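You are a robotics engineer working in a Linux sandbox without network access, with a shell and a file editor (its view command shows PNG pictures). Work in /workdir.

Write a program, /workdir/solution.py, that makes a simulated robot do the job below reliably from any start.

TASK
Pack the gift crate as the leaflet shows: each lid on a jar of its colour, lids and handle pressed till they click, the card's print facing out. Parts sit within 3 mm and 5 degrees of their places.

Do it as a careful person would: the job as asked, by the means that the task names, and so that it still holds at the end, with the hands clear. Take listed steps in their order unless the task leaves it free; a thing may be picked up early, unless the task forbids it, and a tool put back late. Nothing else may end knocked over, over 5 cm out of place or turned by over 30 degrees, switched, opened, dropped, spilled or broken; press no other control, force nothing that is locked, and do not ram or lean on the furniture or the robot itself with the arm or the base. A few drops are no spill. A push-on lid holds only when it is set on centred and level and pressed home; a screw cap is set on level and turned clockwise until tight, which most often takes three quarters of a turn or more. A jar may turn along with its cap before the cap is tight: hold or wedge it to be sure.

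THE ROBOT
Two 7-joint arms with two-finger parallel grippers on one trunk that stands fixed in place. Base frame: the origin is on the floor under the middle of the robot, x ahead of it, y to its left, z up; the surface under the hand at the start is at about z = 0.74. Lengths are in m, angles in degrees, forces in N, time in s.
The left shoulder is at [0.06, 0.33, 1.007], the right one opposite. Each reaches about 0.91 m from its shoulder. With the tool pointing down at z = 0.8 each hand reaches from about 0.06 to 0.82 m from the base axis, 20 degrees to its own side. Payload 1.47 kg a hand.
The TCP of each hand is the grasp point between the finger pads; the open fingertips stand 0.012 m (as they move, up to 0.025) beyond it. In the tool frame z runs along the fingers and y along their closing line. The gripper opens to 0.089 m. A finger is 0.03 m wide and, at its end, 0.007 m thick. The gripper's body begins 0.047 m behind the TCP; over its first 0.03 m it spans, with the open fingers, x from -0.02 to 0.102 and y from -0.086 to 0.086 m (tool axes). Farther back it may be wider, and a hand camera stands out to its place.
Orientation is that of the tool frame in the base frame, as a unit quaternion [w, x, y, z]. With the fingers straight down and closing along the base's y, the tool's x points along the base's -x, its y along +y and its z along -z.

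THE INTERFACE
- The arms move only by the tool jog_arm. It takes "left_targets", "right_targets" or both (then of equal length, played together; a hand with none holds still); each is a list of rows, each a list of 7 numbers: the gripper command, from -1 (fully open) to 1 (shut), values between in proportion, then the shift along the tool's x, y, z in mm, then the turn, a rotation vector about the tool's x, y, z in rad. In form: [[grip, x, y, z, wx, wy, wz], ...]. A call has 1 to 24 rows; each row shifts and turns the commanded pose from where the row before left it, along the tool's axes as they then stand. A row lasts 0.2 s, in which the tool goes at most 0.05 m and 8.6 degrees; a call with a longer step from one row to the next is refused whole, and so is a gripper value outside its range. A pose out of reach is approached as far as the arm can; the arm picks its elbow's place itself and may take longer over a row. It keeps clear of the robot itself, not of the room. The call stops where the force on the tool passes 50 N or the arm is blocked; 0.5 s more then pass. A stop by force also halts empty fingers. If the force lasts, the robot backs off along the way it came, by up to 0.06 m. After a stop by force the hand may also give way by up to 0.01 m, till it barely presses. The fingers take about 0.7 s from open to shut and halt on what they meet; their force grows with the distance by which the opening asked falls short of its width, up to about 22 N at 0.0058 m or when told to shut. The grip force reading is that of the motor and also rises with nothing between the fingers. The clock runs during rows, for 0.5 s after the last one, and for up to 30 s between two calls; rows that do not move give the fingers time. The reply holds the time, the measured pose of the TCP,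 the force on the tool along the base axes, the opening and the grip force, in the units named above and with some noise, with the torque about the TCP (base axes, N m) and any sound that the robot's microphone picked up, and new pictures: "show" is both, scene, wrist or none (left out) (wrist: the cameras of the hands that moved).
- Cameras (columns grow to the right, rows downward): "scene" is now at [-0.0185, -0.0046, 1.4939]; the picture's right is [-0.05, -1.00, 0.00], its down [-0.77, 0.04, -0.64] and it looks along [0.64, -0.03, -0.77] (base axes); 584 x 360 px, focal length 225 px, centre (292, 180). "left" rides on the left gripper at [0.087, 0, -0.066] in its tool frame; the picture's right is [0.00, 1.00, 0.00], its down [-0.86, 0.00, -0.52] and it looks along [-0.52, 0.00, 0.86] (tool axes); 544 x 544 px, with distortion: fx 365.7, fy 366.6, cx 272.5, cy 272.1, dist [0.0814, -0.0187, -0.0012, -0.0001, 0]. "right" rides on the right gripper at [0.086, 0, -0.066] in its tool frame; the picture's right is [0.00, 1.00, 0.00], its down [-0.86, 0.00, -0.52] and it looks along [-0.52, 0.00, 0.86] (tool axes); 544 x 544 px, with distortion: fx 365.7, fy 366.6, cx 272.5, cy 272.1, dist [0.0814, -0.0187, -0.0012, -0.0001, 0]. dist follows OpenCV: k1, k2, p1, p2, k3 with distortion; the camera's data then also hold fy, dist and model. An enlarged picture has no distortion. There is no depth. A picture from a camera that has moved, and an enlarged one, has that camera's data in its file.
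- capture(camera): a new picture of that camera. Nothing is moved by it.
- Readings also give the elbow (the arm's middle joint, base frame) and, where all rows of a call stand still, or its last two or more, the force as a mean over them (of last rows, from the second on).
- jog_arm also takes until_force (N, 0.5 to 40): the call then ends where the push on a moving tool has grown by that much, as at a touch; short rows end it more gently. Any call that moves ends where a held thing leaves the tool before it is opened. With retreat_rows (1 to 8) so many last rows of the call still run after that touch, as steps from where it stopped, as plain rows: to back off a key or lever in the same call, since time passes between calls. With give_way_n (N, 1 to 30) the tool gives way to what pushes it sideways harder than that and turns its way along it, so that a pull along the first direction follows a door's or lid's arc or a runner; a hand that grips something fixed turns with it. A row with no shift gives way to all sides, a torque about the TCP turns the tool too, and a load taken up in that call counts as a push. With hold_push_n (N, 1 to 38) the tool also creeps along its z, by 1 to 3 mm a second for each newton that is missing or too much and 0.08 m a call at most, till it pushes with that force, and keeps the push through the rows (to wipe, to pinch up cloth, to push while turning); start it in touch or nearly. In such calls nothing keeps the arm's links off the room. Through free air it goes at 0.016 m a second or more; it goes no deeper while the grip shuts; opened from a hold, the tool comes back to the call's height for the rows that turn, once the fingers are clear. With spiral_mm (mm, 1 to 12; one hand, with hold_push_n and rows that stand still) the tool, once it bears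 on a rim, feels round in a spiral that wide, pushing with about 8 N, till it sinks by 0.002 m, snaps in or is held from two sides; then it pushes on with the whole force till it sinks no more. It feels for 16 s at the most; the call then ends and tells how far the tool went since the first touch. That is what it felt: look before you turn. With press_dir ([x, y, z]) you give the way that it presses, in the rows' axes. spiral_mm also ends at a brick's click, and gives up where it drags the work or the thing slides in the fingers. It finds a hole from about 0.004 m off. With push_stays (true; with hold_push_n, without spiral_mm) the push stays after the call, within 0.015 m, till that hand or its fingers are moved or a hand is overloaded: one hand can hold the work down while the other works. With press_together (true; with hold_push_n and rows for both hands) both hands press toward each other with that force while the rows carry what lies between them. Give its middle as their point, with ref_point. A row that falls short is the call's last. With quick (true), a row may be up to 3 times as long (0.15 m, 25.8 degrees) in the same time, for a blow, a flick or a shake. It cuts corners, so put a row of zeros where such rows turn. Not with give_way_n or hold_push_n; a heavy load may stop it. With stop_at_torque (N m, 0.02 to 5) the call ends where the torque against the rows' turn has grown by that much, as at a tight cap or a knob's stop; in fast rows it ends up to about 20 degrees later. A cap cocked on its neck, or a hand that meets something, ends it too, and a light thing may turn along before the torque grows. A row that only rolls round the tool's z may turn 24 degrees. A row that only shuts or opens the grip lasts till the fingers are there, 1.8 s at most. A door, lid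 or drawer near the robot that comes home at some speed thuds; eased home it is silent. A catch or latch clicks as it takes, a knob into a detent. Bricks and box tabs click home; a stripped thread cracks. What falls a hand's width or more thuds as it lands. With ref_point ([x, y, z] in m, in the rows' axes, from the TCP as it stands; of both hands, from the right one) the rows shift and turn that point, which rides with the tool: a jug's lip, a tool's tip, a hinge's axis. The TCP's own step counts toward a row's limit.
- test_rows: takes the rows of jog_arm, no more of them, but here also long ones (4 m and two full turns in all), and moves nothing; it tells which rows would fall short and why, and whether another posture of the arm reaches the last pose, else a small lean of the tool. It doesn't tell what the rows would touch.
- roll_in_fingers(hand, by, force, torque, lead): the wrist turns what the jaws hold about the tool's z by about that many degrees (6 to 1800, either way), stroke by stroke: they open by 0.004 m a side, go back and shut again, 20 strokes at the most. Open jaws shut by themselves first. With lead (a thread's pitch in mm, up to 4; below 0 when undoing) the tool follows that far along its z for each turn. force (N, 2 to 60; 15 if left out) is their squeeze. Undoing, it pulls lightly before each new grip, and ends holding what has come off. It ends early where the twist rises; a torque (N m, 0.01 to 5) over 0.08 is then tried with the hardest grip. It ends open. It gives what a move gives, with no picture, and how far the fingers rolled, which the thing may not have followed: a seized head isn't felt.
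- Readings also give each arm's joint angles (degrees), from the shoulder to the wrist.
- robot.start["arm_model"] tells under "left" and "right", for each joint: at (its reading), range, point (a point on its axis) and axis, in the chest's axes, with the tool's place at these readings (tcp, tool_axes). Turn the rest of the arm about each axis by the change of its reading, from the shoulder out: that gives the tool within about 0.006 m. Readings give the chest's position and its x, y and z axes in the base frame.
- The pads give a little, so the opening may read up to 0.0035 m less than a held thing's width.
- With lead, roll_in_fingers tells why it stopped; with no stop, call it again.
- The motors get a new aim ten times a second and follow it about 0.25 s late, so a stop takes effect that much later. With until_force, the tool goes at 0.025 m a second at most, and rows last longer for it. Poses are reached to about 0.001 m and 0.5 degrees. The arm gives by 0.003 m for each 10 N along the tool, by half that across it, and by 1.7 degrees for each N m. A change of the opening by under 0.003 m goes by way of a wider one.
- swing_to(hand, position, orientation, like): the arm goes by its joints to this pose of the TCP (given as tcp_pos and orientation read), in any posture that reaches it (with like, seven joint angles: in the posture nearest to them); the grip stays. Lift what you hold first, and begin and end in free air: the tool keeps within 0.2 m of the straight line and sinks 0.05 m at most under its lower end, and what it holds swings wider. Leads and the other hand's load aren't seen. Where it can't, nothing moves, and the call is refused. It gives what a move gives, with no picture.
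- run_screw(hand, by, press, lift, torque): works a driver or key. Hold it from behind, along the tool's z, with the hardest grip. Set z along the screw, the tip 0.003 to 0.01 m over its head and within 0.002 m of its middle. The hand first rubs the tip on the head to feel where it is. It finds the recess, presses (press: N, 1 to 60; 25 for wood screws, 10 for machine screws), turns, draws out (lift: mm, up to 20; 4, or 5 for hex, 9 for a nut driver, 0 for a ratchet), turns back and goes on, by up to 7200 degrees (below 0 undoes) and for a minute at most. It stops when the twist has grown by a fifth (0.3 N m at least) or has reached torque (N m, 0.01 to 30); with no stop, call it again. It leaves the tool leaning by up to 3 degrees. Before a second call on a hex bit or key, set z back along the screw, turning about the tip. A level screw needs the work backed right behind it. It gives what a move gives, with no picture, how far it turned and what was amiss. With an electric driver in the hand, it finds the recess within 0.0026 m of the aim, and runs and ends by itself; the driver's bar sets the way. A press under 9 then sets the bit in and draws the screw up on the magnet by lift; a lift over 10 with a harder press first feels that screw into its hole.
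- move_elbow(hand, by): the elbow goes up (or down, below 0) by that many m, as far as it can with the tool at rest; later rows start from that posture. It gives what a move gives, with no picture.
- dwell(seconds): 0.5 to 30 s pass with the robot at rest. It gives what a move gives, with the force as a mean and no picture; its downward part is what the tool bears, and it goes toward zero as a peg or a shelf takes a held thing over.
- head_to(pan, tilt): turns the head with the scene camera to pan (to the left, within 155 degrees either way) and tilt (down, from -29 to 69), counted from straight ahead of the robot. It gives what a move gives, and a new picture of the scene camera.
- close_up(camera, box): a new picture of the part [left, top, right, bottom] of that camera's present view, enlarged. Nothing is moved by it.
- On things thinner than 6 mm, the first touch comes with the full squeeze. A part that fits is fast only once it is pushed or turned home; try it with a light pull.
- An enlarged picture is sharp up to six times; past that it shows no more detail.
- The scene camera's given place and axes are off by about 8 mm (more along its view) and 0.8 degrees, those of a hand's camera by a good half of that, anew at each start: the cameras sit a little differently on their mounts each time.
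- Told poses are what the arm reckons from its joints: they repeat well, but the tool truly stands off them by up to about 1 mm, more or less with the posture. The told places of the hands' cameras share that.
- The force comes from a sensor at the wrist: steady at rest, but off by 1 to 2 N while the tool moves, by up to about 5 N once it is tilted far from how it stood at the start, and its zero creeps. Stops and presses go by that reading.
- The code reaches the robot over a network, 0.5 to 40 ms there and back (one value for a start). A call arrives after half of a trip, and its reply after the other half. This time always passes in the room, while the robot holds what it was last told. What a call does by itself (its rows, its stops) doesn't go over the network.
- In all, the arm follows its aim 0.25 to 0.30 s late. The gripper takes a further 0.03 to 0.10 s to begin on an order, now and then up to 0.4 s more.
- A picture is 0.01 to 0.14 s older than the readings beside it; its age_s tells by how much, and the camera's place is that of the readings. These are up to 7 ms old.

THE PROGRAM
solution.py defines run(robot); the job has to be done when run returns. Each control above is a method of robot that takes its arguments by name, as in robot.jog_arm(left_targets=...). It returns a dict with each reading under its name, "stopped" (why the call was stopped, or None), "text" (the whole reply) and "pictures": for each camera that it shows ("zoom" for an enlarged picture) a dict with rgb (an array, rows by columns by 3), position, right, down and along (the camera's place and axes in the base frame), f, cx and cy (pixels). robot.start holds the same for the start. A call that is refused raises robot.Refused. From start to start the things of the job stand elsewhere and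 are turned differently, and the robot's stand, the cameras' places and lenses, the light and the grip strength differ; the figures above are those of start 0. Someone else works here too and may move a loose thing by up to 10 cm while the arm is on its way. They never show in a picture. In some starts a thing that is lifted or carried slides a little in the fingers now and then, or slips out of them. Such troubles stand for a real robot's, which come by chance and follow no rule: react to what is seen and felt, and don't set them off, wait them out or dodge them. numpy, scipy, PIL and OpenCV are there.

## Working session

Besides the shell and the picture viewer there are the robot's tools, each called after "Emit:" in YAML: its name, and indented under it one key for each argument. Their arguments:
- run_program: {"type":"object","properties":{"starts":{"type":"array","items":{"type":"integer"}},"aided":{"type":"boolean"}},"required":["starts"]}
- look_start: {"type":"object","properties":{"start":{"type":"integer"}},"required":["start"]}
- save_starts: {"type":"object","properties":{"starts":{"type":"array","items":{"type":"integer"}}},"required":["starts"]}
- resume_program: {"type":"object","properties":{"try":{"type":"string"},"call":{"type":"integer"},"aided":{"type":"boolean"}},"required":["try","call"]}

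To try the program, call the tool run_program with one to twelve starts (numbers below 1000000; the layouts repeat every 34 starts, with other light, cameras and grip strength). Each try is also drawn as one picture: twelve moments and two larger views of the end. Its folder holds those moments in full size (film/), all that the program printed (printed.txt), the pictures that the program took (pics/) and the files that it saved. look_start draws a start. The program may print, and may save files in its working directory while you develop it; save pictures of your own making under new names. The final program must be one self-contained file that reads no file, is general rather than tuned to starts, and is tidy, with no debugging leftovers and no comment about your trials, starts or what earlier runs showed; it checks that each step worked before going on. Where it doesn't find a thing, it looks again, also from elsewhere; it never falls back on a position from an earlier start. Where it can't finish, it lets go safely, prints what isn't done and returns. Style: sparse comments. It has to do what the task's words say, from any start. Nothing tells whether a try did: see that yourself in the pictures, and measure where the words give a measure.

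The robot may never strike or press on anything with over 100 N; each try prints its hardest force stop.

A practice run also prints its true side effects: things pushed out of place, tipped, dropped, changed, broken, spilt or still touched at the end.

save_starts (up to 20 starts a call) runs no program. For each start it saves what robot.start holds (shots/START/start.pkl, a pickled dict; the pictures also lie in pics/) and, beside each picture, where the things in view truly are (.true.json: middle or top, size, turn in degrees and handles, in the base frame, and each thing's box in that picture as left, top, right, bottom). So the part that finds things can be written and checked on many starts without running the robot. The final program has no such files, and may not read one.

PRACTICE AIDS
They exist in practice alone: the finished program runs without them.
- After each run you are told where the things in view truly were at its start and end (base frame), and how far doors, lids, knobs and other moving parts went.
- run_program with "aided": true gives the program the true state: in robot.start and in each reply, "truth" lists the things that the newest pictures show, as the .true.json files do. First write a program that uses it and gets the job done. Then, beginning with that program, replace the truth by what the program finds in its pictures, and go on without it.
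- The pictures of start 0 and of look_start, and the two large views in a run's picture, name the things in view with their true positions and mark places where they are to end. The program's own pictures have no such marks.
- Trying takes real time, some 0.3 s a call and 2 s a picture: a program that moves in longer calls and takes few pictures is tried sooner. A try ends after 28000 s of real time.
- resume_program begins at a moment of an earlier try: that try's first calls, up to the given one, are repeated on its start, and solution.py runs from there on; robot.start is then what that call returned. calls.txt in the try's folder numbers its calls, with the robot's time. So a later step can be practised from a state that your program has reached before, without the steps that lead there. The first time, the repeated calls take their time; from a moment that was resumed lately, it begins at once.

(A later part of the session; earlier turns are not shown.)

```bash
cd /workdir/dev && cat ed.py build.sh dbg.py mock.py drop.py lib.py
```

```text
def sub(f,a,b):
    s=open(f).read();assert s.count(a)==1,(f,s.count(a),a[:60]);open(f,'w').write(s.replace(a,b))
def span_(f,a,z,b):
    s=open(f).read();assert s.count(a)==1,(f,s.count(a),a);i=s.index(a);j=s.index(z,i+len(a)) if z else len(s);open(f,'w').write(s[:i]+b+s[j:])
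#!/bin/sh
# dbg [extra]: debug build; no argument: clean build (lines that start with note( are left out)
cd /workdir/dev
if [ "$1" = dbg ]; then cat p[0-9]_*.py dbg.py $2 > ../solution.py; else cat p[0-9]_*.py | grep -v '^ *note(' > ../solution.py; fi
python -m py_compile ../solution.py && wc -l ../solution.py


# ---- dev only
import pickle, time, traceback
_LOG=[];_calls=[0]
class _Spy:
    def __init__(s,r): s._r=r;s.start=r.start;s.Refused=r.Refused;s.last=None
    def __getattr__(s,n):
        f=getattr(s._r,n)
        def g(**k):
            r=f(**k);_calls[0]+=1;s.last=r;_TRACE.append((_calls[0],n,k,{a:b for a,b in r.items() if a not in('pictures','truth')}))
            if 'left the tool' in str(r.get('stopped')):
                h='left' if 'left hand' in r['stopped'] else 'right';print('  SLIP',r['t'],'taken at',_taken[0],'now',r[h+'_tcp_pos'],'in',[f.name for f in traceback.extract_stack()[-6:-2]])
            elif (r.get('stopped') and 'changed by as much' not in r['stopped']) or r.get('heard','snap')!='snap': print(f'    {n} t={r["t"]}',str(r.get('stopped'))[:110],r.get('heard',''))
            return r
        return g
_print=print
_NOTES=[];_TRACE=[]
def note(tag,*a):
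    t=f'[{_calls[0]}|{len(_LOG)}] {tag} '+' '.join(str(np.round(x,2 if isinstance(x,float) and abs(x)<=1 else 1)) if isinstance(x,(float,np.ndarray)) else str(x) for x in a);_NOTES.append(t)
    if {'confirm':lambda:a[1]<.62 or np.abs(a[2]).max()>6,'crate':lambda:a[0]<.65,'packed':lambda:a[1]<.55,'pressed':lambda:a[1]>1,'press':lambda:a[3]>12 or a[1]>3,'inspect':lambda:np.abs(a).max()>1.6,
        'load':lambda:a[1]<.65 or np.abs(a[2]).max()>3 or a[3]>2}.get(tag,lambda:True)(): _print(t)
_taken=[0];_take=Packer.take
def _take2(self,part,pick):
    _take(self,part,pick);_taken[0]=(pick.arm.readings['t'],pick.arm.readings[pick.arm.side+'_tcp_pos'])
Packer.take=_take2
_again=Scout.look_again
def _again2(self):
    try: _again(self)
    finally:
        tr=self.robot.last.get('truth') or []
        print('  missing',[(s.name,c) for s,c in self.bench.missing()],[(t['name'],t['centre'],t['tilt']) for t in tr if t['tilt']>5])
Scout.look_again=_again2
for _n in ('hand_over','put_down','straighten'):
    def _w(self,*a,_f=getattr(Packer,_n),_n=_n): print(_n,a[0].load if _n!='straighten' else a[0]);return _f(self,*a)
    setattr(Packer,_n,_w)
def print(*a): _print(f'[{_calls[0]}|{len(_LOG)}]',*a)
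_look=Scout.look
def _look2(self,arm,wide=True):
    v=_look(self,arm,wide);r=self.robot.last
    _LOG.append(dict(call=_calls[0],tag=traceback.extract_stack()[-2].name+('' if wide else '_close'),side=arm.side,pic=r['pictures'][arm.side],tool=arm.pose,opening=arm.opening,mount=arm.camera.mount,error=arm.camera.error.copy(),white=arm.camera.white,
        load=arm.load and (arm.load.shape.name,arm.load.colour),grasp=arm.grip and inverse(arm.grip.pose),other=(lambda o:o.load and (o.load.shape.name,o.pose,o.grip.pose,o.opening))(self.other(arm)),truth=r.get('truth'),joints=arm.readings[arm.side+'_joint angles'],crate=self.bench.crate.pose,parts=[(p.shape.name,p.colour,p.pose,p.place) for p in self.bench.parts+self.bench.trays+self.bench.furniture]))
    if arm.load and r.get('truth'):
        T=arm.load_pose;sh=arm.load.shape;c=apply(T,[0,0,{JAR:.0425,LID:.006,CARD:.028}.get(sh,.02)])
        for t in r['truth']:
            d=(np.array(t['centre'])-c)@arm.pose[:3,:3]*1000
            if sh.name.split()[-1] in t['name'].split() and (2.5<np.linalg.norm(d)<40 or (np.linalg.norm(d)<40 and t['tilt']>1)): print('  TRUE slide',arm.load,d.round(1),t['tilt'])
    return v
Scout.look=_look2
def _final(spy):
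    r=spy.capture(camera='scene');tr=r.get('truth')
    if not tr: return
    c=[t for t in tr if 'crate' in t['name']][0];C=frame((*c['centre'][:2],TABLE))@turn('z',c['yaw'])@shift(0,.0036,0);out=[];worst=0
    goals={'long':[(0,0,27)],'short':[(32,0,27),(-32,0,27)],'chilli':[(-64,32,49.5),(-64,-32,49.5)],'celery':[(0,32,49.5),(0,-32,49.5)],'cheese':[(64,32,49.5),(64,-32,49.5)],
      'red':[(-64,32,89),(-64,-32,89)],'green':[(0,32,89),(0,-32,89)],'yellow':[(64,32,89),(64,-32,89)],'card':[(0,-71.1,40)]}
    for t in tr:
        g=[goals[w] for w in t['name'].split() if w in goals]
        if g:
            d=min((apply(inverse(C),t['centre'])*1000-x for x in g[0]),key=np.linalg.norm);worst=max(worst,np.linalg.norm(d))
            if np.linalg.norm(d)>2.4 or t['tilt']>2: out.append(f"{t['name']} {d.round(0)} tilt {t['tilt']}")
    print('FINAL',len(tr),f'worst {worst:.1f}',out if len(out)<5 else f'{len(out)} out')
_run=run
def run(robot):
    t=time.process_time()
    spy=_Spy(robot)
    try: _run(spy)
    except Exception: print(traceback.format_exc()[-500:])
    try: _final(spy)
    except Exception: print(traceback.format_exc()[-300:])
    print(f'calls {_calls[0]} cpu {time.process_time()-t:.0f}')
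    pickle.dump(_LOG,open('log.pkl','wb'));pickle.dump(_TRACE,open('trace.pkl','wb'));open('notes.txt','w').write('\n'.join(_NOTES))
# logic test without pictures: perception replaced by the truth
from lib import *
class Refused(Exception): pass
class Mock:
    Refused=Refused
    def __init__(s):
        s.T={'left':tool_pose((.41,.21,1.03),0),'right':tool_pose((.43,-.17,1.06),0)};s.w={'left':.0888,'right':.0888};s.n=0;s.pk=None
        pic=dict(right=[1,0,0],down=[0,1,0],along=[0,0,1],position=[0,0,0])
        s.start={**FR.start,**s.rd(),'chest position':[0,0,1.007],'pictures':{'left':pic,'right':pic}}
    def rd(s,**k):
        d={'stopped':None,'t':0,**k};s.n+=1
        for h in s.T:
            x,y,z,w=Rotation.from_matrix(s.T[h][:3,:3]).as_quat();d[h+'_orientation']=[w,x,y,z];d[h+'_tcp_pos']=s.T[h][:3,3].tolist();d[h+'_width']=s.w[h]
        return d
    def jog_arm(s,left_targets=None,right_targets=None,until_force=None):
        h='left' if left_targets else 'right';arm=s.pk.arms[h=='right'];rows=left_targets or right_targets;assert len(rows)<=24
        for r in rows:
            assert np.linalg.norm(r[1:4])<=50 and np.linalg.norm(r[4:])<np.radians(8.6),r
            s.T[h]=s.T[h]@twist([*np.divide(r[1:4],1000),*r[4:]]);s.w[h]=max((1-r[0])*.0444,s.hold.get(h,0) if r[0]>-1 else 0)
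            if until_force and arm.load:
                P=s.T[h]@inverse(arm.grip.pose);g=[p for st in s.pk.steps for p in st if not p.part and str(p)==str(arm.load) and np.linalg.norm((s.pk.bench.crate.pose@p.pose-P)[:2,3])<.004]
                z=(s.pk.bench.crate.pose@g[0].pose)[2,3] if g else TABLE
                if P[2,3]<z: s.T[h]=shift(z=z-P[2,3])@s.T[h];return s.rd(stopped='touch',heard='snap')
        return s.rd()
    def swing_to(s,hand,position,orientation,like):
        s.T[hand]=frame(position,Rotation.from_quat(orientation[1:]+orientation[:1]).as_matrix());return s.rd()
    hold={}
class P2(Packer):
    def look(s,arm,wide=True):
        if wide and not arm.load: arm.open_to(MAX_OPENING)
        return type('V',(),{'shows':lambda s,p:np.ones(len(p),bool)})()
    def get_bearings(s,pan): s.park()
    def survey(s): pass
    def look_again(s): s.park()
    def confirm(s,*a): pass
    def measure_crate(s,*a): pass
    def measure_packed(s,place,v):
        if place.shape is LID and not getattr(s,'once',0): s.once=1;s.settle_in(place,shift(.003)@place.part.pose)
        return True
    def measure_load(s,*a): pass
    def show_load(s,arm):
        try: Packer.show_load(s,arm)
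        except (AttributeError,TypeError):
            o=s.other(arm);print('  show: clearance',round(clearance(apply(o.pose,o.points),hand_solids(arm.pose,arm.opening),.2),3),np.round(o.posture(o.pose),2),np.round(arm.posture(arm.pose),2))
    def take(s,part,pick): s.robot.hold[pick.arm.side]=pick.grip.width;Packer.take(s,part,pick)
    def put_down(s,arm,T): print('put down',arm.load,T[:2,3]);Packer.put_down(s,arm,T)
    def hand_over(s,arm,T): print('hand over',arm.load);Packer.hand_over(s,arm,T)
Bench.update=lambda s,v:None
def mock(s):
    P=true_parts(one(s));R=Mock();pk=P2(R);R.pk=pk;B=pk.bench
    for a in pk.arms:a.camera.mount=frame((.087,0,-.066),np.array([[0,1,0],[-.855,0,-.519],[-.519,0,.855]]).T)
    B.crate=P[0];B.trays=[Part(sh,p.pose) for sh,p in zip(TRAYS,[p for p in P if p.shape is TRAY])];B.furniture=[P[-1],Part(WALL,frame(P[-1].pose[:3,3]))];B.parts=[p for p in P[1:] if p.shape not in(TRAY,LEAFLET)]
    for sh,c in B.missing():
        xy=max(((x,y) for x in np.arange(.35,.6,.03) for y in np.arange(-.4,.3,.03)),key=lambda p:clearance(np.array([[*p,.75]]),B.solids(),.2));B.parts.append(Part(sh,shift(*xy,TABLE),c))
    return pk
if __name__=='__main__':
  for s in map(int,sys.argv[1:]):
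    pk=mock(s);t=time.time();pk.work();print(s,'calls',pk.robot.n,round(time.time()-t))


# ---- dev only: drop experiment
def _work(self):
    self.get_ready();bench=self.bench;rng=np.random.default_rng(int(abs(self.robot.start['left_tcp_pos'][0])*1e5))
    for shape in (JAR,LID,JAR,LID,JAR,LID,LONG,SHORT,CARD,HANDLE):
        try:
            parts=bench.loose(shape);part=parts[rng.integers(len(parts))];goal=self.goal_of(part)
            pick=plan_pick(self.arms,part,goal,bench.solids(part))[1]
            if not pick: continue
            arm=self.fetch(part,goal,pick)
            T=putting(arm,shape,goal,arm.grip,bench.solids())[1]
            f=rng.choice([0,0,.3,.6])
            if T is not None and f:
                way=route(arm,hover(arm,T,bench.solids()),bench.solids());arm.follow(way[:max(1,int(f*len(way)))])
            elif rng.random()<.6: arm.lower(shift(z=.05)@pick.pose)
            at=arm.load_pose;arm.load=None;arm.open_to(arm.grip.approach);self.robot.dwell(seconds=3)
            self.rise(arm)
            for roll,d in ((20,.34),(110,.28)):
                self.look_at(arm,(*at[:2,3],TABLE),roll,d);_LOG[-1].update(tag='drop',dropped=(shape.name,part.colour,at))
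            key=shape.name.split()[-1];tr=[t for t in _LOG[-1]['truth']+_LOG[-2]['truth'] if key in t['name'].split()]
            t=min(tr,key=lambda t:np.linalg.norm(np.array(t['centre'][:2])-at[:2,3]),default=None)
            print('DROP',part,at[:3,3].round(3),t and (t['name'],t['centre'],t['tilt']))
            if t and shape.side: bench.furniture.append(Part(shape,shift(*t['centre'][:2],TABLE)))
        except Trouble as e:
            print('trouble',e)
            for arm in self.arms:
                if arm.load: arm.load=None;arm.open_to(MAX_OPENING)
    self.park()
    tiles=[self.robot.close_up(camera='scene',box=np.clip([uv.min(0),uv.max(0)],0,self.overview.size).astype(int).ravel().tolist()) for uv in (self.overview.project(np.array(list(itertools.product(x,y,(TABLE,TABLE+.09))))) for x,y in TILES)]
    pickle.dump(dict(tiles=[(r['pictures']['zoom'],r['truth']) for r in tiles],error=self.head.error,white=self.head.white),open('tiles.pkl','wb'))
Packer.work=_work
# dev: load the program's parts into one namespace
import glob,sys,os,time,pickle
_src=''.join(open(f).read() for f in sorted(glob.glob('/workdir/dev/p[0-9]_*.py')))
open('/tmp/prog.py','w').write(_src)
def note(*a): pass
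exec(compile(_src,'/tmp/prog.py','exec'))
from ds import *
from mont import mont
np.set_printoptions(suppress=True,linewidth=200,precision=4)
def tool_of(e):
    st=e['state'];w,x,y,z=st[e['h']+'_orientation'];return frame(st[e['h']+'_tcp_pos'],Rotation.from_quat([x,y,z,w]).as_matrix())
def views_of(L):
    cams={'scene':Camera('scene'),'right':Camera('right',inverse(tool_of(L[5]))@told_pose(L[5]['pic'])),'left':Camera('left',inverse(tool_of(L[11]))@told_pose(L[11]['pic']))};V=[]
    for e in L:
        body=[] if e['h']=='scene' else [s.at(tool_of(e)) for s in finger_solids(e['state'][e['h']+'_width'])]
        V.append(View(cams[e['h']],e['pic'],body,None if e['h']=='scene' else tool_of(e)))
    return cams,V
def truth_of(L):
    out=[];
    for e in L[:1]:
        for t in e['truth']:
            c=t['centre'];T=frame((c[0],c[1],t['foot_top_z'][0]))@turn('z',t['yaw'])
            if t['name']=='gift crate':T=T@shift(0,.0036,0)
            out.append((t['name'],T))
    return out
def ortho(v,T,xr,yr,res):
    x,y=np.meshgrid(np.arange(*xr,res),np.arange(yr[1],yr[0],-res))
    uv=v.project(apply(T,np.stack([x,y,0*x],-1))).astype(np.float32)
    return cv2.remap(v.rgb,uv[...,0],uv[...,1],cv2.INTER_CUBIC).clip(0,255).astype(np.uint8)
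def draw(v,pts,col=(255,0,255),im=None,k=1):
    if im is None: im=cv2.resize(v.rgb.astype(np.uint8),None,fx=k,fy=k,interpolation=cv2.INTER_CUBIC)
    if len(pts):
        for u in (v.project(pts)+.5)*k-.5: cv2.circle(im,tuple(int(round(a*16)) for a in u),10,col,-1,cv2.LINE_AA,4)
    return im
def calibrated(s,L=None):
    L=L or one(s);cams,V=views_of(L);c=pickle.load(open('/workdir/dev/cal.pkl','rb'))[s]
    for n in cams: cams[n].error=c.get(n,np.zeros(6))
    return L,cams,V,c['crate']
def grid_on(im,xr,yr,res,step=.01):
    im=im.astype(np.uint8).copy();g=im.copy()
    for u in np.arange(np.ceil(xr[0]/step-1e-6),xr[1]/step)*step:
        x=int(round((u-xr[0])/res));cv2.line(g,(x,0),(x,im.shape[0]),(0,255,255),1)
        for a in(im,g):cv2.putText(a,f'{u*1000:.0f}',(x+2,im.shape[0]-4),0,.35,(0,0,255))
    for v in np.arange(np.ceil(yr[0]/step-1e-6),yr[1]/step)*step:
        y=int(round((yr[1]-v)/res));cv2.line(g,(0,y),(im.shape[1],y),(0,255,255),1)
        for a in(im,g):cv2.putText(a,f'{v*1000:.0f}',(2,y-2),0,.35,(0,0,255))
    return cv2.addWeighted(im,.75,g,.25,0)

def true_parts(L):
    P=[]
    for n,T in truth_of(L):
        sh={'gift crate':CRATE,'long divider':LONG,'short divider':SHORT,'gift card':CARD}.get(n) or (JAR if 'jar' in n else LID)
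        if sh is SHORT:T=T@turn('z',-90)
        P.append(Part(sh,T,{'chilli':'red','celery':'green','cheese':'yellow'}.get(n.split()[0],n.split()[0]) if sh in(JAR,LID) else ''))
    card=[p for p in P if p.shape is CARD][0];t2=card.pose@inverse(CLIPS[1][1][1]);t1=P[1].pose@inverse(CLIPS[0][0][1])
    return P+[Part(HANDLE,t2@CLIPS[1][0][1]),Part(TRAY,t1),Part(TRAY,t2),Part(LEAFLET,shift(round(t2[0,3]/.05-.2)*.05+.01+.177,round((t2[1,3]+.04)/.05)*.05-.04+.28,TABLE))]
def ground_of(P):
    def ground(T):
        T=T.copy();T[2,3]=TABLE+TRAY_FLOOR*any((np.abs(apply(inverse(p.pose),T[:3,3])[:2])<(.14,.125)).all() for p in P if p.shape is TRAY);return T
    return ground
SH={s.name:s for s in(CRATE,TRAY,LEAFLET,WALL,LONG,SHORT,CARD,HANDLE,JAR,LID)}
def runlog(name): return pickle.load(open(f'/workdir/runs/{name}/log.pkl','rb'))
def view_of(e):
    c=Camera(e['side'],e['mount']);c.error=e['error'];c.white=e['white']
    return View(c,e['pic'],[s.at(e['tool']) for s in finger_solids(e['opening'])],e['tool'])
def bench_of(e):
    B=Bench([]);B.crate=Part(CRATE,e['crate'])
    for n,c,T,pl in e['parts']:
        p=Part(SH[n],T,c,place=pl);(B.trays if n=='tray' else B.furniture if n in('leaflet','wall') else B.parts).append(p)
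    return B
def overlay(e,k=1,load=True):
    v=view_of(e);B=bench_of(e);im=None;own=SH[e['load'][0]].at(e['tool']@e['grasp']) if e['load'] else []
    for p in [B.crate]+B.parts:
        im=draw(v,apply(p.pose,p.shape.outline(p.pose,v,B.screens(p)+own)[0]),(255,0,255),im,k)
    if e['load'] and load:
        T=e['tool']@e['grasp'];im=draw(v,apply(T,SH[e['load'][0]].outline(T,v)[0]),(0,255,255),im,k)
    return im
def show(items,cols=3,k=1):
    ims=[];lab=[];cache={}
    for n,i in items:
        L=cache.setdefault(n,None) or runlog(n);cache[n]=L;ims.append(overlay(L[i],k));lab.append(f"{n} {i} {L[i]['tag']}")
    mont(ims,cols,labels=lab)
def true_pose(e,p):
    t=min((t for t in e['truth'] if p.shape.name.split()[-1] in t['name'].split()),key=lambda t:np.linalg.norm(np.array(t['centre'][:2])-p.pose[:2,3]))
    return shift(*t['centre'][:2],p.pose[2,3])
def crop(v,T,half=90,k=3,lines=None,z=.045):
    c=v.project(apply(T,[[0,0,z]]))[0].round().astype(int).clip(0,v.size-1);im=draw(v,apply(T,lines) if lines is not None else [],k=k)
    im=np.pad(im,((half*k,)*2,(half*k,)*2,(0,0)));return im[c[1]*k:(c[1]+2*half)*k,c[0]*k:(c[0]+2*half)*k]
class FR:
    start={'arm_model':{'left':{'point':[[.06,.33,0]]},'right':{'point':[[.06,-.33,0]]}}}
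def fake_arms():
    rd={'chest position':[0,0,1.007],'left_orientation':[0,0,1,0],'right_orientation':[0,0,1,0],'left_tcp_pos':[.4,.2,1],'right_tcp_pos':[.4,-.2,1],'left_width':.088,'right_width':.088}
    return [Arm(FR,s,rd) for s in('left','right')]
```

```bash
cd /workdir/dev && cat p0_head.py p1_model.py p2_arm.py p3_view.py
```

```text
"""Packs the gift crate in the leaflet's order: dividers, jars, lids, handle, card."""
import copy
import itertools
from dataclasses import dataclass, replace
from functools import cache, cached_property

import cv2
import numpy as np
from scipy.spatial.transform import Rotation


# ---------------------------------------------------------------- rigid motions

def frame(position=(0, 0, 0), rotation=None):
    T = np.eye(4)
    T[:3, 3] = position
    if rotation is not None:
        T[:3, :3] = rotation
    return T


def shift(x=0.0, y=0.0, z=0.0):
    return frame((x, y, z))


def turn(axis, degrees):
    c, s = np.cos(np.radians(degrees)), np.sin(np.radians(degrees))
    i, j = {"x": (1, 2), "y": (2, 0), "z": (0, 1)}[axis]
    T = np.eye(4)
    T[i, i], T[i, j], T[j, i], T[j, j] = c, -s, s, c
    return T


def twist(six):
    return frame(six[:3], cv2.Rodrigues(np.array(six[3:6], float))[0])


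def inverse(T):
    return frame(-T[:3, :3].T @ T[:3, 3], T[:3, :3].T)


def apply(T, points):
    return np.asarray(points, float) @ T[:3, :3].T + T[:3, 3]


def rotvec(R):
    return Rotation.from_matrix(R[:3, :3]).as_rotvec()


def heading(T):
    return np.degrees(np.arctan2(T[1, 0], T[0, 0]))


def wrap(degrees):
    return (degrees + 180) % 360 - 180


def unit(v):
    return v / np.maximum(np.linalg.norm(v, axis=-1, keepdims=True), 1e-12)


def apart(A, B):
    """Distance (m) and angle (degrees) between two poses."""
    return np.linalg.norm(A[:3, 3] - B[:3, 3]), np.degrees(np.linalg.norm(rotvec(A[:3, :3].T @ B[:3, :3])))


def span(half, step):
    n = int(round(half / step))
    return np.arange(-n, n + 1) * step


def freedom(shifts, turns):
    """How far a pose may be off: along its axes in mm, about them in degrees."""
    return np.r_[np.broadcast_to(shifts, 3) / 1000, np.radians(np.broadcast_to(turns, 3))]


STANDING = freedom((10, 10, 0.1), (0.02, 0.02, 10))

# ---------------------------------------------------------------- solids

TABLE = 0.74
TRAY_FLOOR = 0.004
DOWN = turn("y", 180)


@dataclass
class Solid:
    """A box, or a cylinder about its own z."""
    pose: np.ndarray
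    half: np.ndarray
    round: bool = False

    def at(self, T):
        return Solid(T @ self.pose, self.half, self.round)

    @cached_property
    def bounds(self):
        size = np.abs(self.pose[:3, :3]) @ self.half
        return self.pose[:3, 3] - size, self.pose[:3, 3] + size

    def distance(self, points):
        q = np.abs((points - self.pose[:3, 3]) @ self.pose[:3, :3])
        if self.round:
            q = np.stack([np.hypot(q[..., 0], q[..., 1]), q[..., 2]], -1) - self.half[1:]
        else:
            q = q - self.half
        return np.linalg.norm(np.maximum(q, 0), axis=-1) + np.minimum(q.max(-1), 0)

    def may_hide(self, eye, points):
        to, rays = self.pose[:3, 3] - eye, unit(points - eye)
        return (to @ to - (rays @ to).max() ** 2) < (np.linalg.norm(self.half) + 0.005) ** 2

    def hides(self, eye, points, grow=0.0):
        back = inverse(self.pose)
        o = apply(back, eye)
        d = apply(back, points) - o
        d = np.where(np.abs(d) < 1e-9, 1e-9, d)
        half = self.half + grow
        a, b = (-half - o) / d, (half - o) / d
        enter, leave = np.minimum(a, b).max(-1), np.maximum(a, b).min(-1)
        if self.round:
            dd = (d[..., :2] ** 2).sum(-1)
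            mid = -(d[..., :2] @ o[:2]) / dd
            chord = mid ** 2 - (o[:2] @ o[:2] - half[0] ** 2) / dd
            root = np.sqrt(np.maximum(chord, 0))
            enter, leave = np.maximum(enter, mid - root), np.minimum(leave, mid + root)
        return (enter < leave) & (enter < 1) & (leave > 0)

    def skin(self, spacing):
        axes = [np.linspace(-h, h, int(np.ceil(2 * h / spacing)) + 1) for h in self.half]
        p = np.stack(np.meshgrid(*axes), -1).reshape(-1, 3)
        p = p[(np.abs(p) > self.half - 1e-9).any(1)]
        if self.round:
            p[:, :2] = unit(p[:, :2]) * np.abs(p[:, :2]).max(1, keepdims=True)
        return apply(self.pose, p)

    def facets(self, spacing):
        """Points spread over the surface, and for each its outward normal times its area."""
        points, areas = [], []
        for normal in np.vstack([np.eye(3), -np.eye(3)]):
            counts = np.where(normal, 1, np.ceil(2 * self.half / spacing))
            grid = np.stack(np.meshgrid(*[(2 * np.arange(n) + 1) / n - 1 for n in counts]), -1).reshape(-1, 3)
            points.append((grid + normal) * self.half)
            areas += [4 * self.half.prod() * normal / self.half / len(grid)] * len(grid)
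        p, a = np.vstack(points), np.array(areas)
        if self.round:
            p[:, :2] = unit(p[:, :2]) * np.abs(p[:, :2]).max(1, keepdims=True)
            a[:, :2] = unit(p[:, :2]) * np.linalg.norm(a[:, :2], axis=1, keepdims=True)
        return apply(self.pose, p), a @ self.pose[:3, :3].T


def block(x, y, z):
    """A box given by its extents in mm; a single number stands for plus and minus that."""
    ends = np.array([(-e, e) if np.isscalar(e) else sorted(e) for e in (x, y, z)]) / 1000
    return Solid(frame(ends.mean(1)), (ends[:, 1] - ends[:, 0]) / 2)


def drum(radius, z):
    return Solid(block(radius, radius, z).pose, block(radius, radius, z).half, True)


def link(a, b, width, thickness):
    """A bar between two points (mm) of the tool's y-z plane."""
    a, b = np.array([0, *a]) / 1000, np.array([0, *b]) / 1000
    pose = frame((a + b) / 2) @ turn("x", np.degrees(np.arctan2(b[2] - a[2], b[1] - a[1])))
    return Solid(pose, np.array([width / 2000, np.linalg.norm(b - a) / 2, thickness / 2000]))


def fingertip(opening):
    """How far the fingertips stand beyond the TCP."""
    return np.sqrt(0.052 ** 2 - (opening / 2 - 0.010) ** 2) - 0.0268


def finger_solids(opening):
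    w, tip = opening * 500, fingertip(opening) * 1000
    pivot = (w + 12, tip - 47)
    knuckle = (np.interp(w, (0, 22, 44), (48, 66, 81)), np.interp(w, (0, 22, 44), (-41, -50, -67)))
    one = [block(15, (w, w + 7), (tip - 40, tip)), block(8, (w + 7, w + 14), (tip - 42, tip - 8)),
           block(14, (w + 2, w + 20), (tip - 54, tip - 40)), link(pivot, (22, -52), 28, 12),
           link(pivot, knuckle, 16, 13), link(knuckle, (45, -82), 16, 14)]
    return one + [s.at(turn("z", 180)) for s in one]


PALM = [block((-24, 30), 54, (-90, -47)), block((-36, 38), 56, (-150, -90)), drum(50, (-200, -150)),
        drum(68, (-310, -190)), block((-56, -30), 16, (-126, -78))]
CAMERA_MOUNT = [block(14, 14, 14).at(shift(0.092, 0, -0.083) @ turn("y", -31)),
                block(30, 7, 7).at(shift(0.060, 0, -0.104) @ turn("y", -31))]


def hand_solids(T, opening):
    return [s.at(T) for s in finger_solids(opening) + PALM + CAMERA_MOUNT]


@cache
def hand_points(*openings):
    fingers = [s.skin(0.005) for opening in openings for s in finger_solids(opening)]
    return np.vstack(fingers + [s.skin(0.014) for s in PALM + CAMERA_MOUNT])


def clearance(points, solids, limit=0.03):
    """Smallest distance from the points to the solids, counted up to limit."""
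    points = points[points[:, 2] < max((s.bounds[1][2] for s in solids), default=0) + limit]
    low, high = points.min(0, initial=9) - limit, points.max(0, initial=-9) + limit
    best = limit
    for s in solids:
        a, b = s.bounds
        if (a < high).all() and (b > low).all():
            near = points[points[:, 2] < b[2] + limit]
            best = min(best, s.distance(near).min(initial=limit))
    return best

# ---------------------------------------------------------------- arms

MAX_OPENING = 0.0888
STRETCH = (0.19, 0.646)
ROLL_LIMIT = 158
TOUCH, LIGHT_TOUCH = 4, 2.5


class Trouble(Exception):
    """A step did not work; it may be tried again."""


class Lost(Trouble):
    """A part has to be looked for."""

    def __init__(self, part, why):
        super().__init__(f"the {part} {why}")
        self.part = part


def tool_pose(position, yaw, tilt=0.0):
    """Fingers down, turned about the vertical, then tilted about their closing line."""
    return frame(position) @ turn("z", yaw) @ DOWN @ turn("y", tilt)


def yaw_and_swing(T):
    q = Rotation.from_matrix((T @ DOWN)[:3, :3]).as_quat()
    yaw = np.degrees(2 * np.arctan2(q[2], q[3]))
    return yaw, rotvec(turn("z", -yaw) @ T @ DOWN)


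def between(A, B, extra_turn=0, step=0.045):
    """Poses from A (left out) to B; whatever is upright in the hand at both ends stays so."""
    (ya, sa), (yb, sb) = yaw_and_swing(A), yaw_and_swing(B)
    spin = wrap(yb - ya) + extra_turn
    angle = np.hypot(spin, np.degrees(np.linalg.norm(sb - sa)))
    n = int(max(1, np.ceil(apart(A, B)[0] / step - 1e-6), np.ceil(angle / 7.5)))
    return [frame(A[:3, 3] + f * (B[:3, 3] - A[:3, 3])) @ turn("z", ya + f * spin)
            @ twist([0, 0, 0, *(sa + f * (sb - sa))]) @ DOWN for f in np.arange(1, n + 1) / n]


class Arm:
    def __init__(self, robot, side, readings):
        self.robot, self.side, self.readings = robot, side, readings
        self.sign = 1 if side == "left" else -1
        self.shoulder = np.array(readings["chest position"]) + robot.start["arm_model"][side]["point"][0]
        self.rest = tool_pose((0.34, 0.60 * self.sign, 1.03), 130 * self.sign)
        self.camera = None
        self.aim = self.pose
        self.command = -1.0
        self.heard = ""
        self.load = self.grip = None

    @property
    def pose(self):
        w, x, y, z = self.readings[self.side + "_orientation"]
        return frame(self.readings[self.side + "_tcp_pos"], Rotation.from_quat([x, y, z, w]).as_matrix())

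    @property
    def opening(self):
        return self.readings[self.side + "_width"]

    @property
    def load_pose(self):
        return self.pose @ inverse(self.grip.pose)

    @property
    def points(self):
        """The skin of the hand and of its load, in the tool's axes."""
        points = hand_points(round(self.opening, 3))
        return np.vstack([points, apply(inverse(self.grip.pose), self.load.shape.skin)]) if self.load else points

    def posture(self, T):
        """Distance from shoulder to wrist, and the last joint's angle, with the elbow up."""
        x, y, z = (T[:3, 3] - 0.247 * T[:3, 2] - self.shoulder) @ T[:3, :3]
        return np.hypot(z, np.hypot(x, y) - 0.0757), self.sign * np.degrees(np.arctan2(y, x))

    def drawn_in(self, T):
        """The nearest pose at the same height that the arm can stretch to."""
        inward = unit((self.shoulder - T[:3, 3]) * [1, 1, 0])
        for _ in range(6):
            T = frame(inward * max(0, self.posture(T)[0] - STRETCH[1] + 0.001)) @ T
        return T

    def note(self, reply):
        self.readings.update({k: v for k, v in reply.items() if k != "pictures"})
        self.heard += str(reply.get("heard", ""))
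        if self.load and (self.opening < 0.5 * self.grip.width or "left the tool" in str(reply.get("stopped"))):
            self.load.pose, self.aim = self.load_pose, self.pose
            lost, self.load = self.load, None
            raise Lost(lost, "slipped out of the fingers")
        return reply

    def follow(self, poses, **options):
        """Runs through the poses; returns why the arm stopped, if it did."""
        poses = [T for A, B in zip([self.aim] + poses, poses) for T in between(A, B, step=0.049)]
        for i in range(0, len(poses), 24):
            rows = []
            for T in poses[i:i + 24]:
                step = inverse(self.aim) @ T
                rows.append([self.command, *(step[:3, 3] * 1000).tolist(), *rotvec(step).tolist()])
                self.aim = T
            reply = self.note(self.robot.jog_arm(**{self.side + "_targets": rows}, **options))
            miss = inverse(self.aim) @ self.pose
            if reply["stopped"] or np.greater(apart(self.aim, self.pose), (0.005, 2.5)).any():
                self.aim = self.pose
                return reply["stopped"] or "fell short"
            self.aim = self.aim @ twist(0.5 * np.r_[miss[:3, 3], rotvec(miss)])
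        return None

    def move(self, T, step=0.045, **options):
        return self.follow(between(self.aim, T, step=step), **options)

    def column(self, T, step):
        """Poses straight up or down to T, bent inward only where the arm is too short."""
        heights = self.aim[2, 3] - T[2, 3]
        base = T if heights > 0 else shift(z=-heights) @ self.aim
        return [self.drawn_in(shift(z=h) @ base) for h in np.linspace(heights, 0, int(abs(heights) / step) + 2)[1:]]

    def lower(self, T, force=TOUCH, step=0.004):
        return self.follow(self.column(T, step), until_force=force)

    def lift(self, height, step=0.01):
        return self.follow(self.column(shift(z=height) @ self.aim, step))

    def feel_along(self, poses):
        """Goes through the poses, yielding to what it meets at its side; returns whether it was held up from below."""
        short = np.zeros(3)
        for T in poses:
            if self.move(frame(short) @ T, step=0.002, until_force=TOUCH):
                short = (self.pose - T)[:3, 3]
                if short[2] > 0.002:
                    return True
        return False

    def move_over(self, T):
        if self.move(self.drawn_in(shift(z=max(0, self.aim[2, 3] - T[2, 3])) @ T)):
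            raise Trouble("the hand did not get to its pose")

    def settle(self, T, tolerance=0.0005):
        for _ in range(4):
            if np.less(apart(self.pose, T), (tolerance, 0.4)).all():
                return
            if self.move(T, step=0.02):
                raise Trouble("the hand did not get to its pose")

    def swing(self, T):
        wrist = T[:3, 3] - 0.247 * T[:3, 2] - self.shoulder
        like = [-self.sign * np.degrees(np.arctan2(wrist[1], wrist[0])), 10, 0, 100, 0, 75, self.posture(T)[1]]
        x, y, z, w = Rotation.from_matrix(T[:3, :3]).as_quat().tolist()
        self.note(self.robot.swing_to(hand=self.side, position=T[:3, 3].tolist(), orientation=[w, x, y, z],
                                      like=[float(a) for a in like]))
        self.aim = self.pose

    def open_to(self, opening):
        before, self.command = self.command, float(np.clip(1 - 2 * opening / MAX_OPENING, -1, 1))
        if self.command != before:
            self.note(self.robot.jog_arm(**{self.side + "_targets": [[self.command, 0, 0, 0, 0, 0, 0]]}))



# ---------------------------------------------------------------- pictures

class Camera:
    """mount is its told pose in the tool's axes; error is how it truly sits from there."""

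    def __init__(self, name, mount=None):
        self.name, self.mount = name, mount
        self.play = freedom((4, 4, 8), 0.5) if mount is None else freedom((3, 3, 6), 0.35)
        self.error = np.zeros(6)
        self.white = None


def told_pose(picture):
    u, _, v = np.linalg.svd(np.array([picture["right"], picture["down"], picture["along"]]).T)
    return frame(picture["position"], u @ v)


def white_of(rgb):
    """The colour of the table and the wall: the commonest tint among the brighter pixels."""
    pixels = rgb[::4, ::4].reshape(-1, 3) + 1
    pixels = pixels[(pixels.min(1) > np.percentile(pixels.min(1), 60)) & (pixels.max(1) < 250)]
    tint = pixels / pixels.mean(1, keepdims=True)
    return np.median(tint[np.ptp(tint, axis=1) <= np.median(np.ptp(tint, axis=1)) + 0.1], axis=0)


class View:
    """One picture, with the robot's own parts that may stand in its way."""

    def __init__(self, camera, picture, body=(), tool=None):
        self.camera, self.body, self.tool = camera, list(body), tool
        self.told = told_pose(picture) if tool is None else tool @ camera.mount
        self.focal = float(picture["f"]), float(picture.get("fy", picture["f"]))
        self.centre = float(picture["cx"]), float(picture["cy"])
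        self.lens = [float(k) for k in picture.get("dist", np.zeros(5))]
        self.rgb = picture["rgb"].astype(np.float32)
        self.size = np.array(self.rgb.shape[1::-1], np.int32)
        if camera.white is None:
            camera.white = white_of(self.rgb)
        self.smooth = cv2.GaussianBlur(np.sqrt(self.rgb + 8) * 16, (0, 0), 0.7)

    @property
    def pose(self):
        return self.told @ twist(self.camera.error)

    @property
    def eye(self):
        return self.pose[:3, 3]

    def unhidden(self, T):
        """This view without the robot's parts, in other axes."""
        view = copy.copy(self)
        view.told, view.body = T @ self.told, []
        return view

    def project(self, points):
        back = inverse(self.pose).astype(points.dtype)
        x, y, z = np.moveaxis(points @ back[:3, :3].T + back[:3, 3], -1, 0)
        x, y = (np.clip(a / np.maximum(z, 1e-3), -1.4, 1.4) for a in (x, y))
        (k1, k2, p1, p2), (fx, fy), (cx, cy) = self.lens[:4], self.focal, self.centre
        r2 = x * x + y * y
        scale = 1 + r2 * (k1 + k2 * r2) + 2 * (p2 * x + p1 * y)
        return np.stack([(x * scale + p2 * r2) * fx + cx, (y * scale + p1 * r2) * fy + cy], -1)

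    def pixels(self, points):
        uv = np.clip((self.project(points) + 0.5).astype(np.int32), 0, self.size - 1)
        return uv[..., 0], uv[..., 1]

    def pixel_size(self, point):
        return np.linalg.norm(point - self.eye) / self.focal[0]

    def shows(self, points, solids=(), grow=0.001, anywhere=False):
        """Which points the solids leave in sight; with anywhere, the frame and the robot don't count."""
        uv, eye = self.project(points), self.eye
        seen = ((uv > 4) & (uv < self.size - 5)).all(-1) | anywhere
        for group, margin in (([] if anywhere else self.body, 0.002), (solids, grow)):
            for s in group:
                if seen.any() and s.may_hide(eye, points[seen]):
                    seen[seen] = ~s.hides(eye, points[seen], margin)
        return seen

    @cached_property
    def masks(self):
        balanced = cv2.GaussianBlur(self.rgb, (0, 0), 0.7) / self.camera.white.astype(np.float32)
        hue, saturation, value = np.moveaxis(cv2.cvtColor(balanced, cv2.COLOR_RGB2HSV), 2, 0)
        glare, shade = value > 1.2 * np.median(value), value < 0.6 * np.median(value)

        def within(low, high, least, most=1.0):
            return ((hue - low) % 360 < high - low) & (saturation > least) & (saturation <= most)

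        return {"red": within(-20, np.where(shade, 22, 16), np.where(glare, 0.2, 0.45)),
                "green": within(117, 168, np.where(glare, 0.16, 0.3)),
                "yellow": within(40, 66, np.where(glare, 0.25, 0.62)), "blue": within(185, 232, 0.42),
                "wood": within(26, 75, 0.3, 0.7), "sticks": within(14, 48, 0.3), "brown": within(-5, 33, np.where(glare, 0.1, 0.2)),
                "lettered": cv2.GaussianBlur(self.strokes, (0, 0), 6) > 0.25}

    @cached_property
    def strokes(self):
        """1 on fine dark lines, as of lettering, and 0 elsewhere."""
        grey = np.log(self.smooth[..., 1])
        fine, broad = (cv2.morphologyEx(grey, cv2.MORPH_BLACKHAT, np.ones((size, size))) for size in (5, 15))
        return ((fine > 0.025) & (fine > 0.4 * broad)).astype(np.float32)

    def covered(self, solids):
        """The pixels that the solids take up."""
        mask = np.zeros(self.rgb.shape[:2], np.uint8)
        for s in solids:
            points = s.skin(0.012)
            points = points[apply(inverse(self.pose), points)[:, 2] > 0.02]
            if len(points):
                cv2.fillConvexPoly(mask, cv2.convexHull(np.rint(self.project(points)).astype(np.int32)), 1)
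        return cv2.dilate(mask, np.ones((3, 3))) > 0

    def read(self, image, points):
        u, v = self.pixels(points)
        return image[v, u]

    def coloured(self, colour, points):
        return self.read(self.masks[colour], points)

    def normals(self, points, tangents):
        return unit(self.project(points + 1e-4 * tangents) - self.project(points))[:, ::-1] * [1, -1]

    @cached_property
    def edges(self):
        """How much of an edge each pixel is, from 0 to 1, for eight directions."""
        gx, gy = (cv2.Sobel(self.smooth, -1, *d) / 8 for d in ((1, 0), (0, 1)))
        across = np.stack([np.linalg.norm(gx * np.cos(a) + gy * np.sin(a), axis=2)
                           for a in np.arange(8, dtype=np.float32) * np.float32(np.pi / 8)], -1)
        strength = np.maximum(across - np.roll(across, 4, -1), 0)
        return cv2.GaussianBlur(strength / (strength + 5), (0, 0), 0.8)

    def nearest_edges(self, points, tangents, white, reach):
        """For each point of an outline: whether an edge (or a white line) runs near it, its pixel and its normal."""
        uv, n = self.project(points), self.normals(points, tangents)
        steps = span(reach + 2.5, 0.5)
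        profile = 0
        for k in (-2, -1, 0, 1, 2):
            at = (uv[:, None] + steps[:, None] * n[:, None] + k * n[:, None, ::-1] * [1, -1]).astype(np.float32)
            profile = profile + cv2.remap(self.smooth, at[..., 0], at[..., 1], cv2.INTER_CUBIC) / 5
        slope, blue = np.linalg.norm(profile[:, 5:-3] - profile[:, 3:-5], axis=2), profile[..., 2]
        ridge = blue[:, 4:-4] - 0.5 * (blue[:, 8:] + blue[:, :-8]) - 0.25 * np.abs(blue[:, 8:] - blue[:, :-8])
        strength = np.where(white[:, None], ridge, slope)
        a, b, c, steps = strength[:, :-2], strength[:, 1:-1], strength[:, 2:], steps[5:-5]
        peaks = np.where((b >= a) & (b > c), b * np.exp(-0.5 * (steps / reach) ** 2), 0)
        best = np.arange(len(uv)), peaks.argmax(1)
        offset = steps[best[1]] + 0.25 * (a - c)[best] / np.minimum((a - 2 * b + c)[best], -1e-6)
        return peaks[best] > 2.5, uv + offset[:, None] * n, n
```

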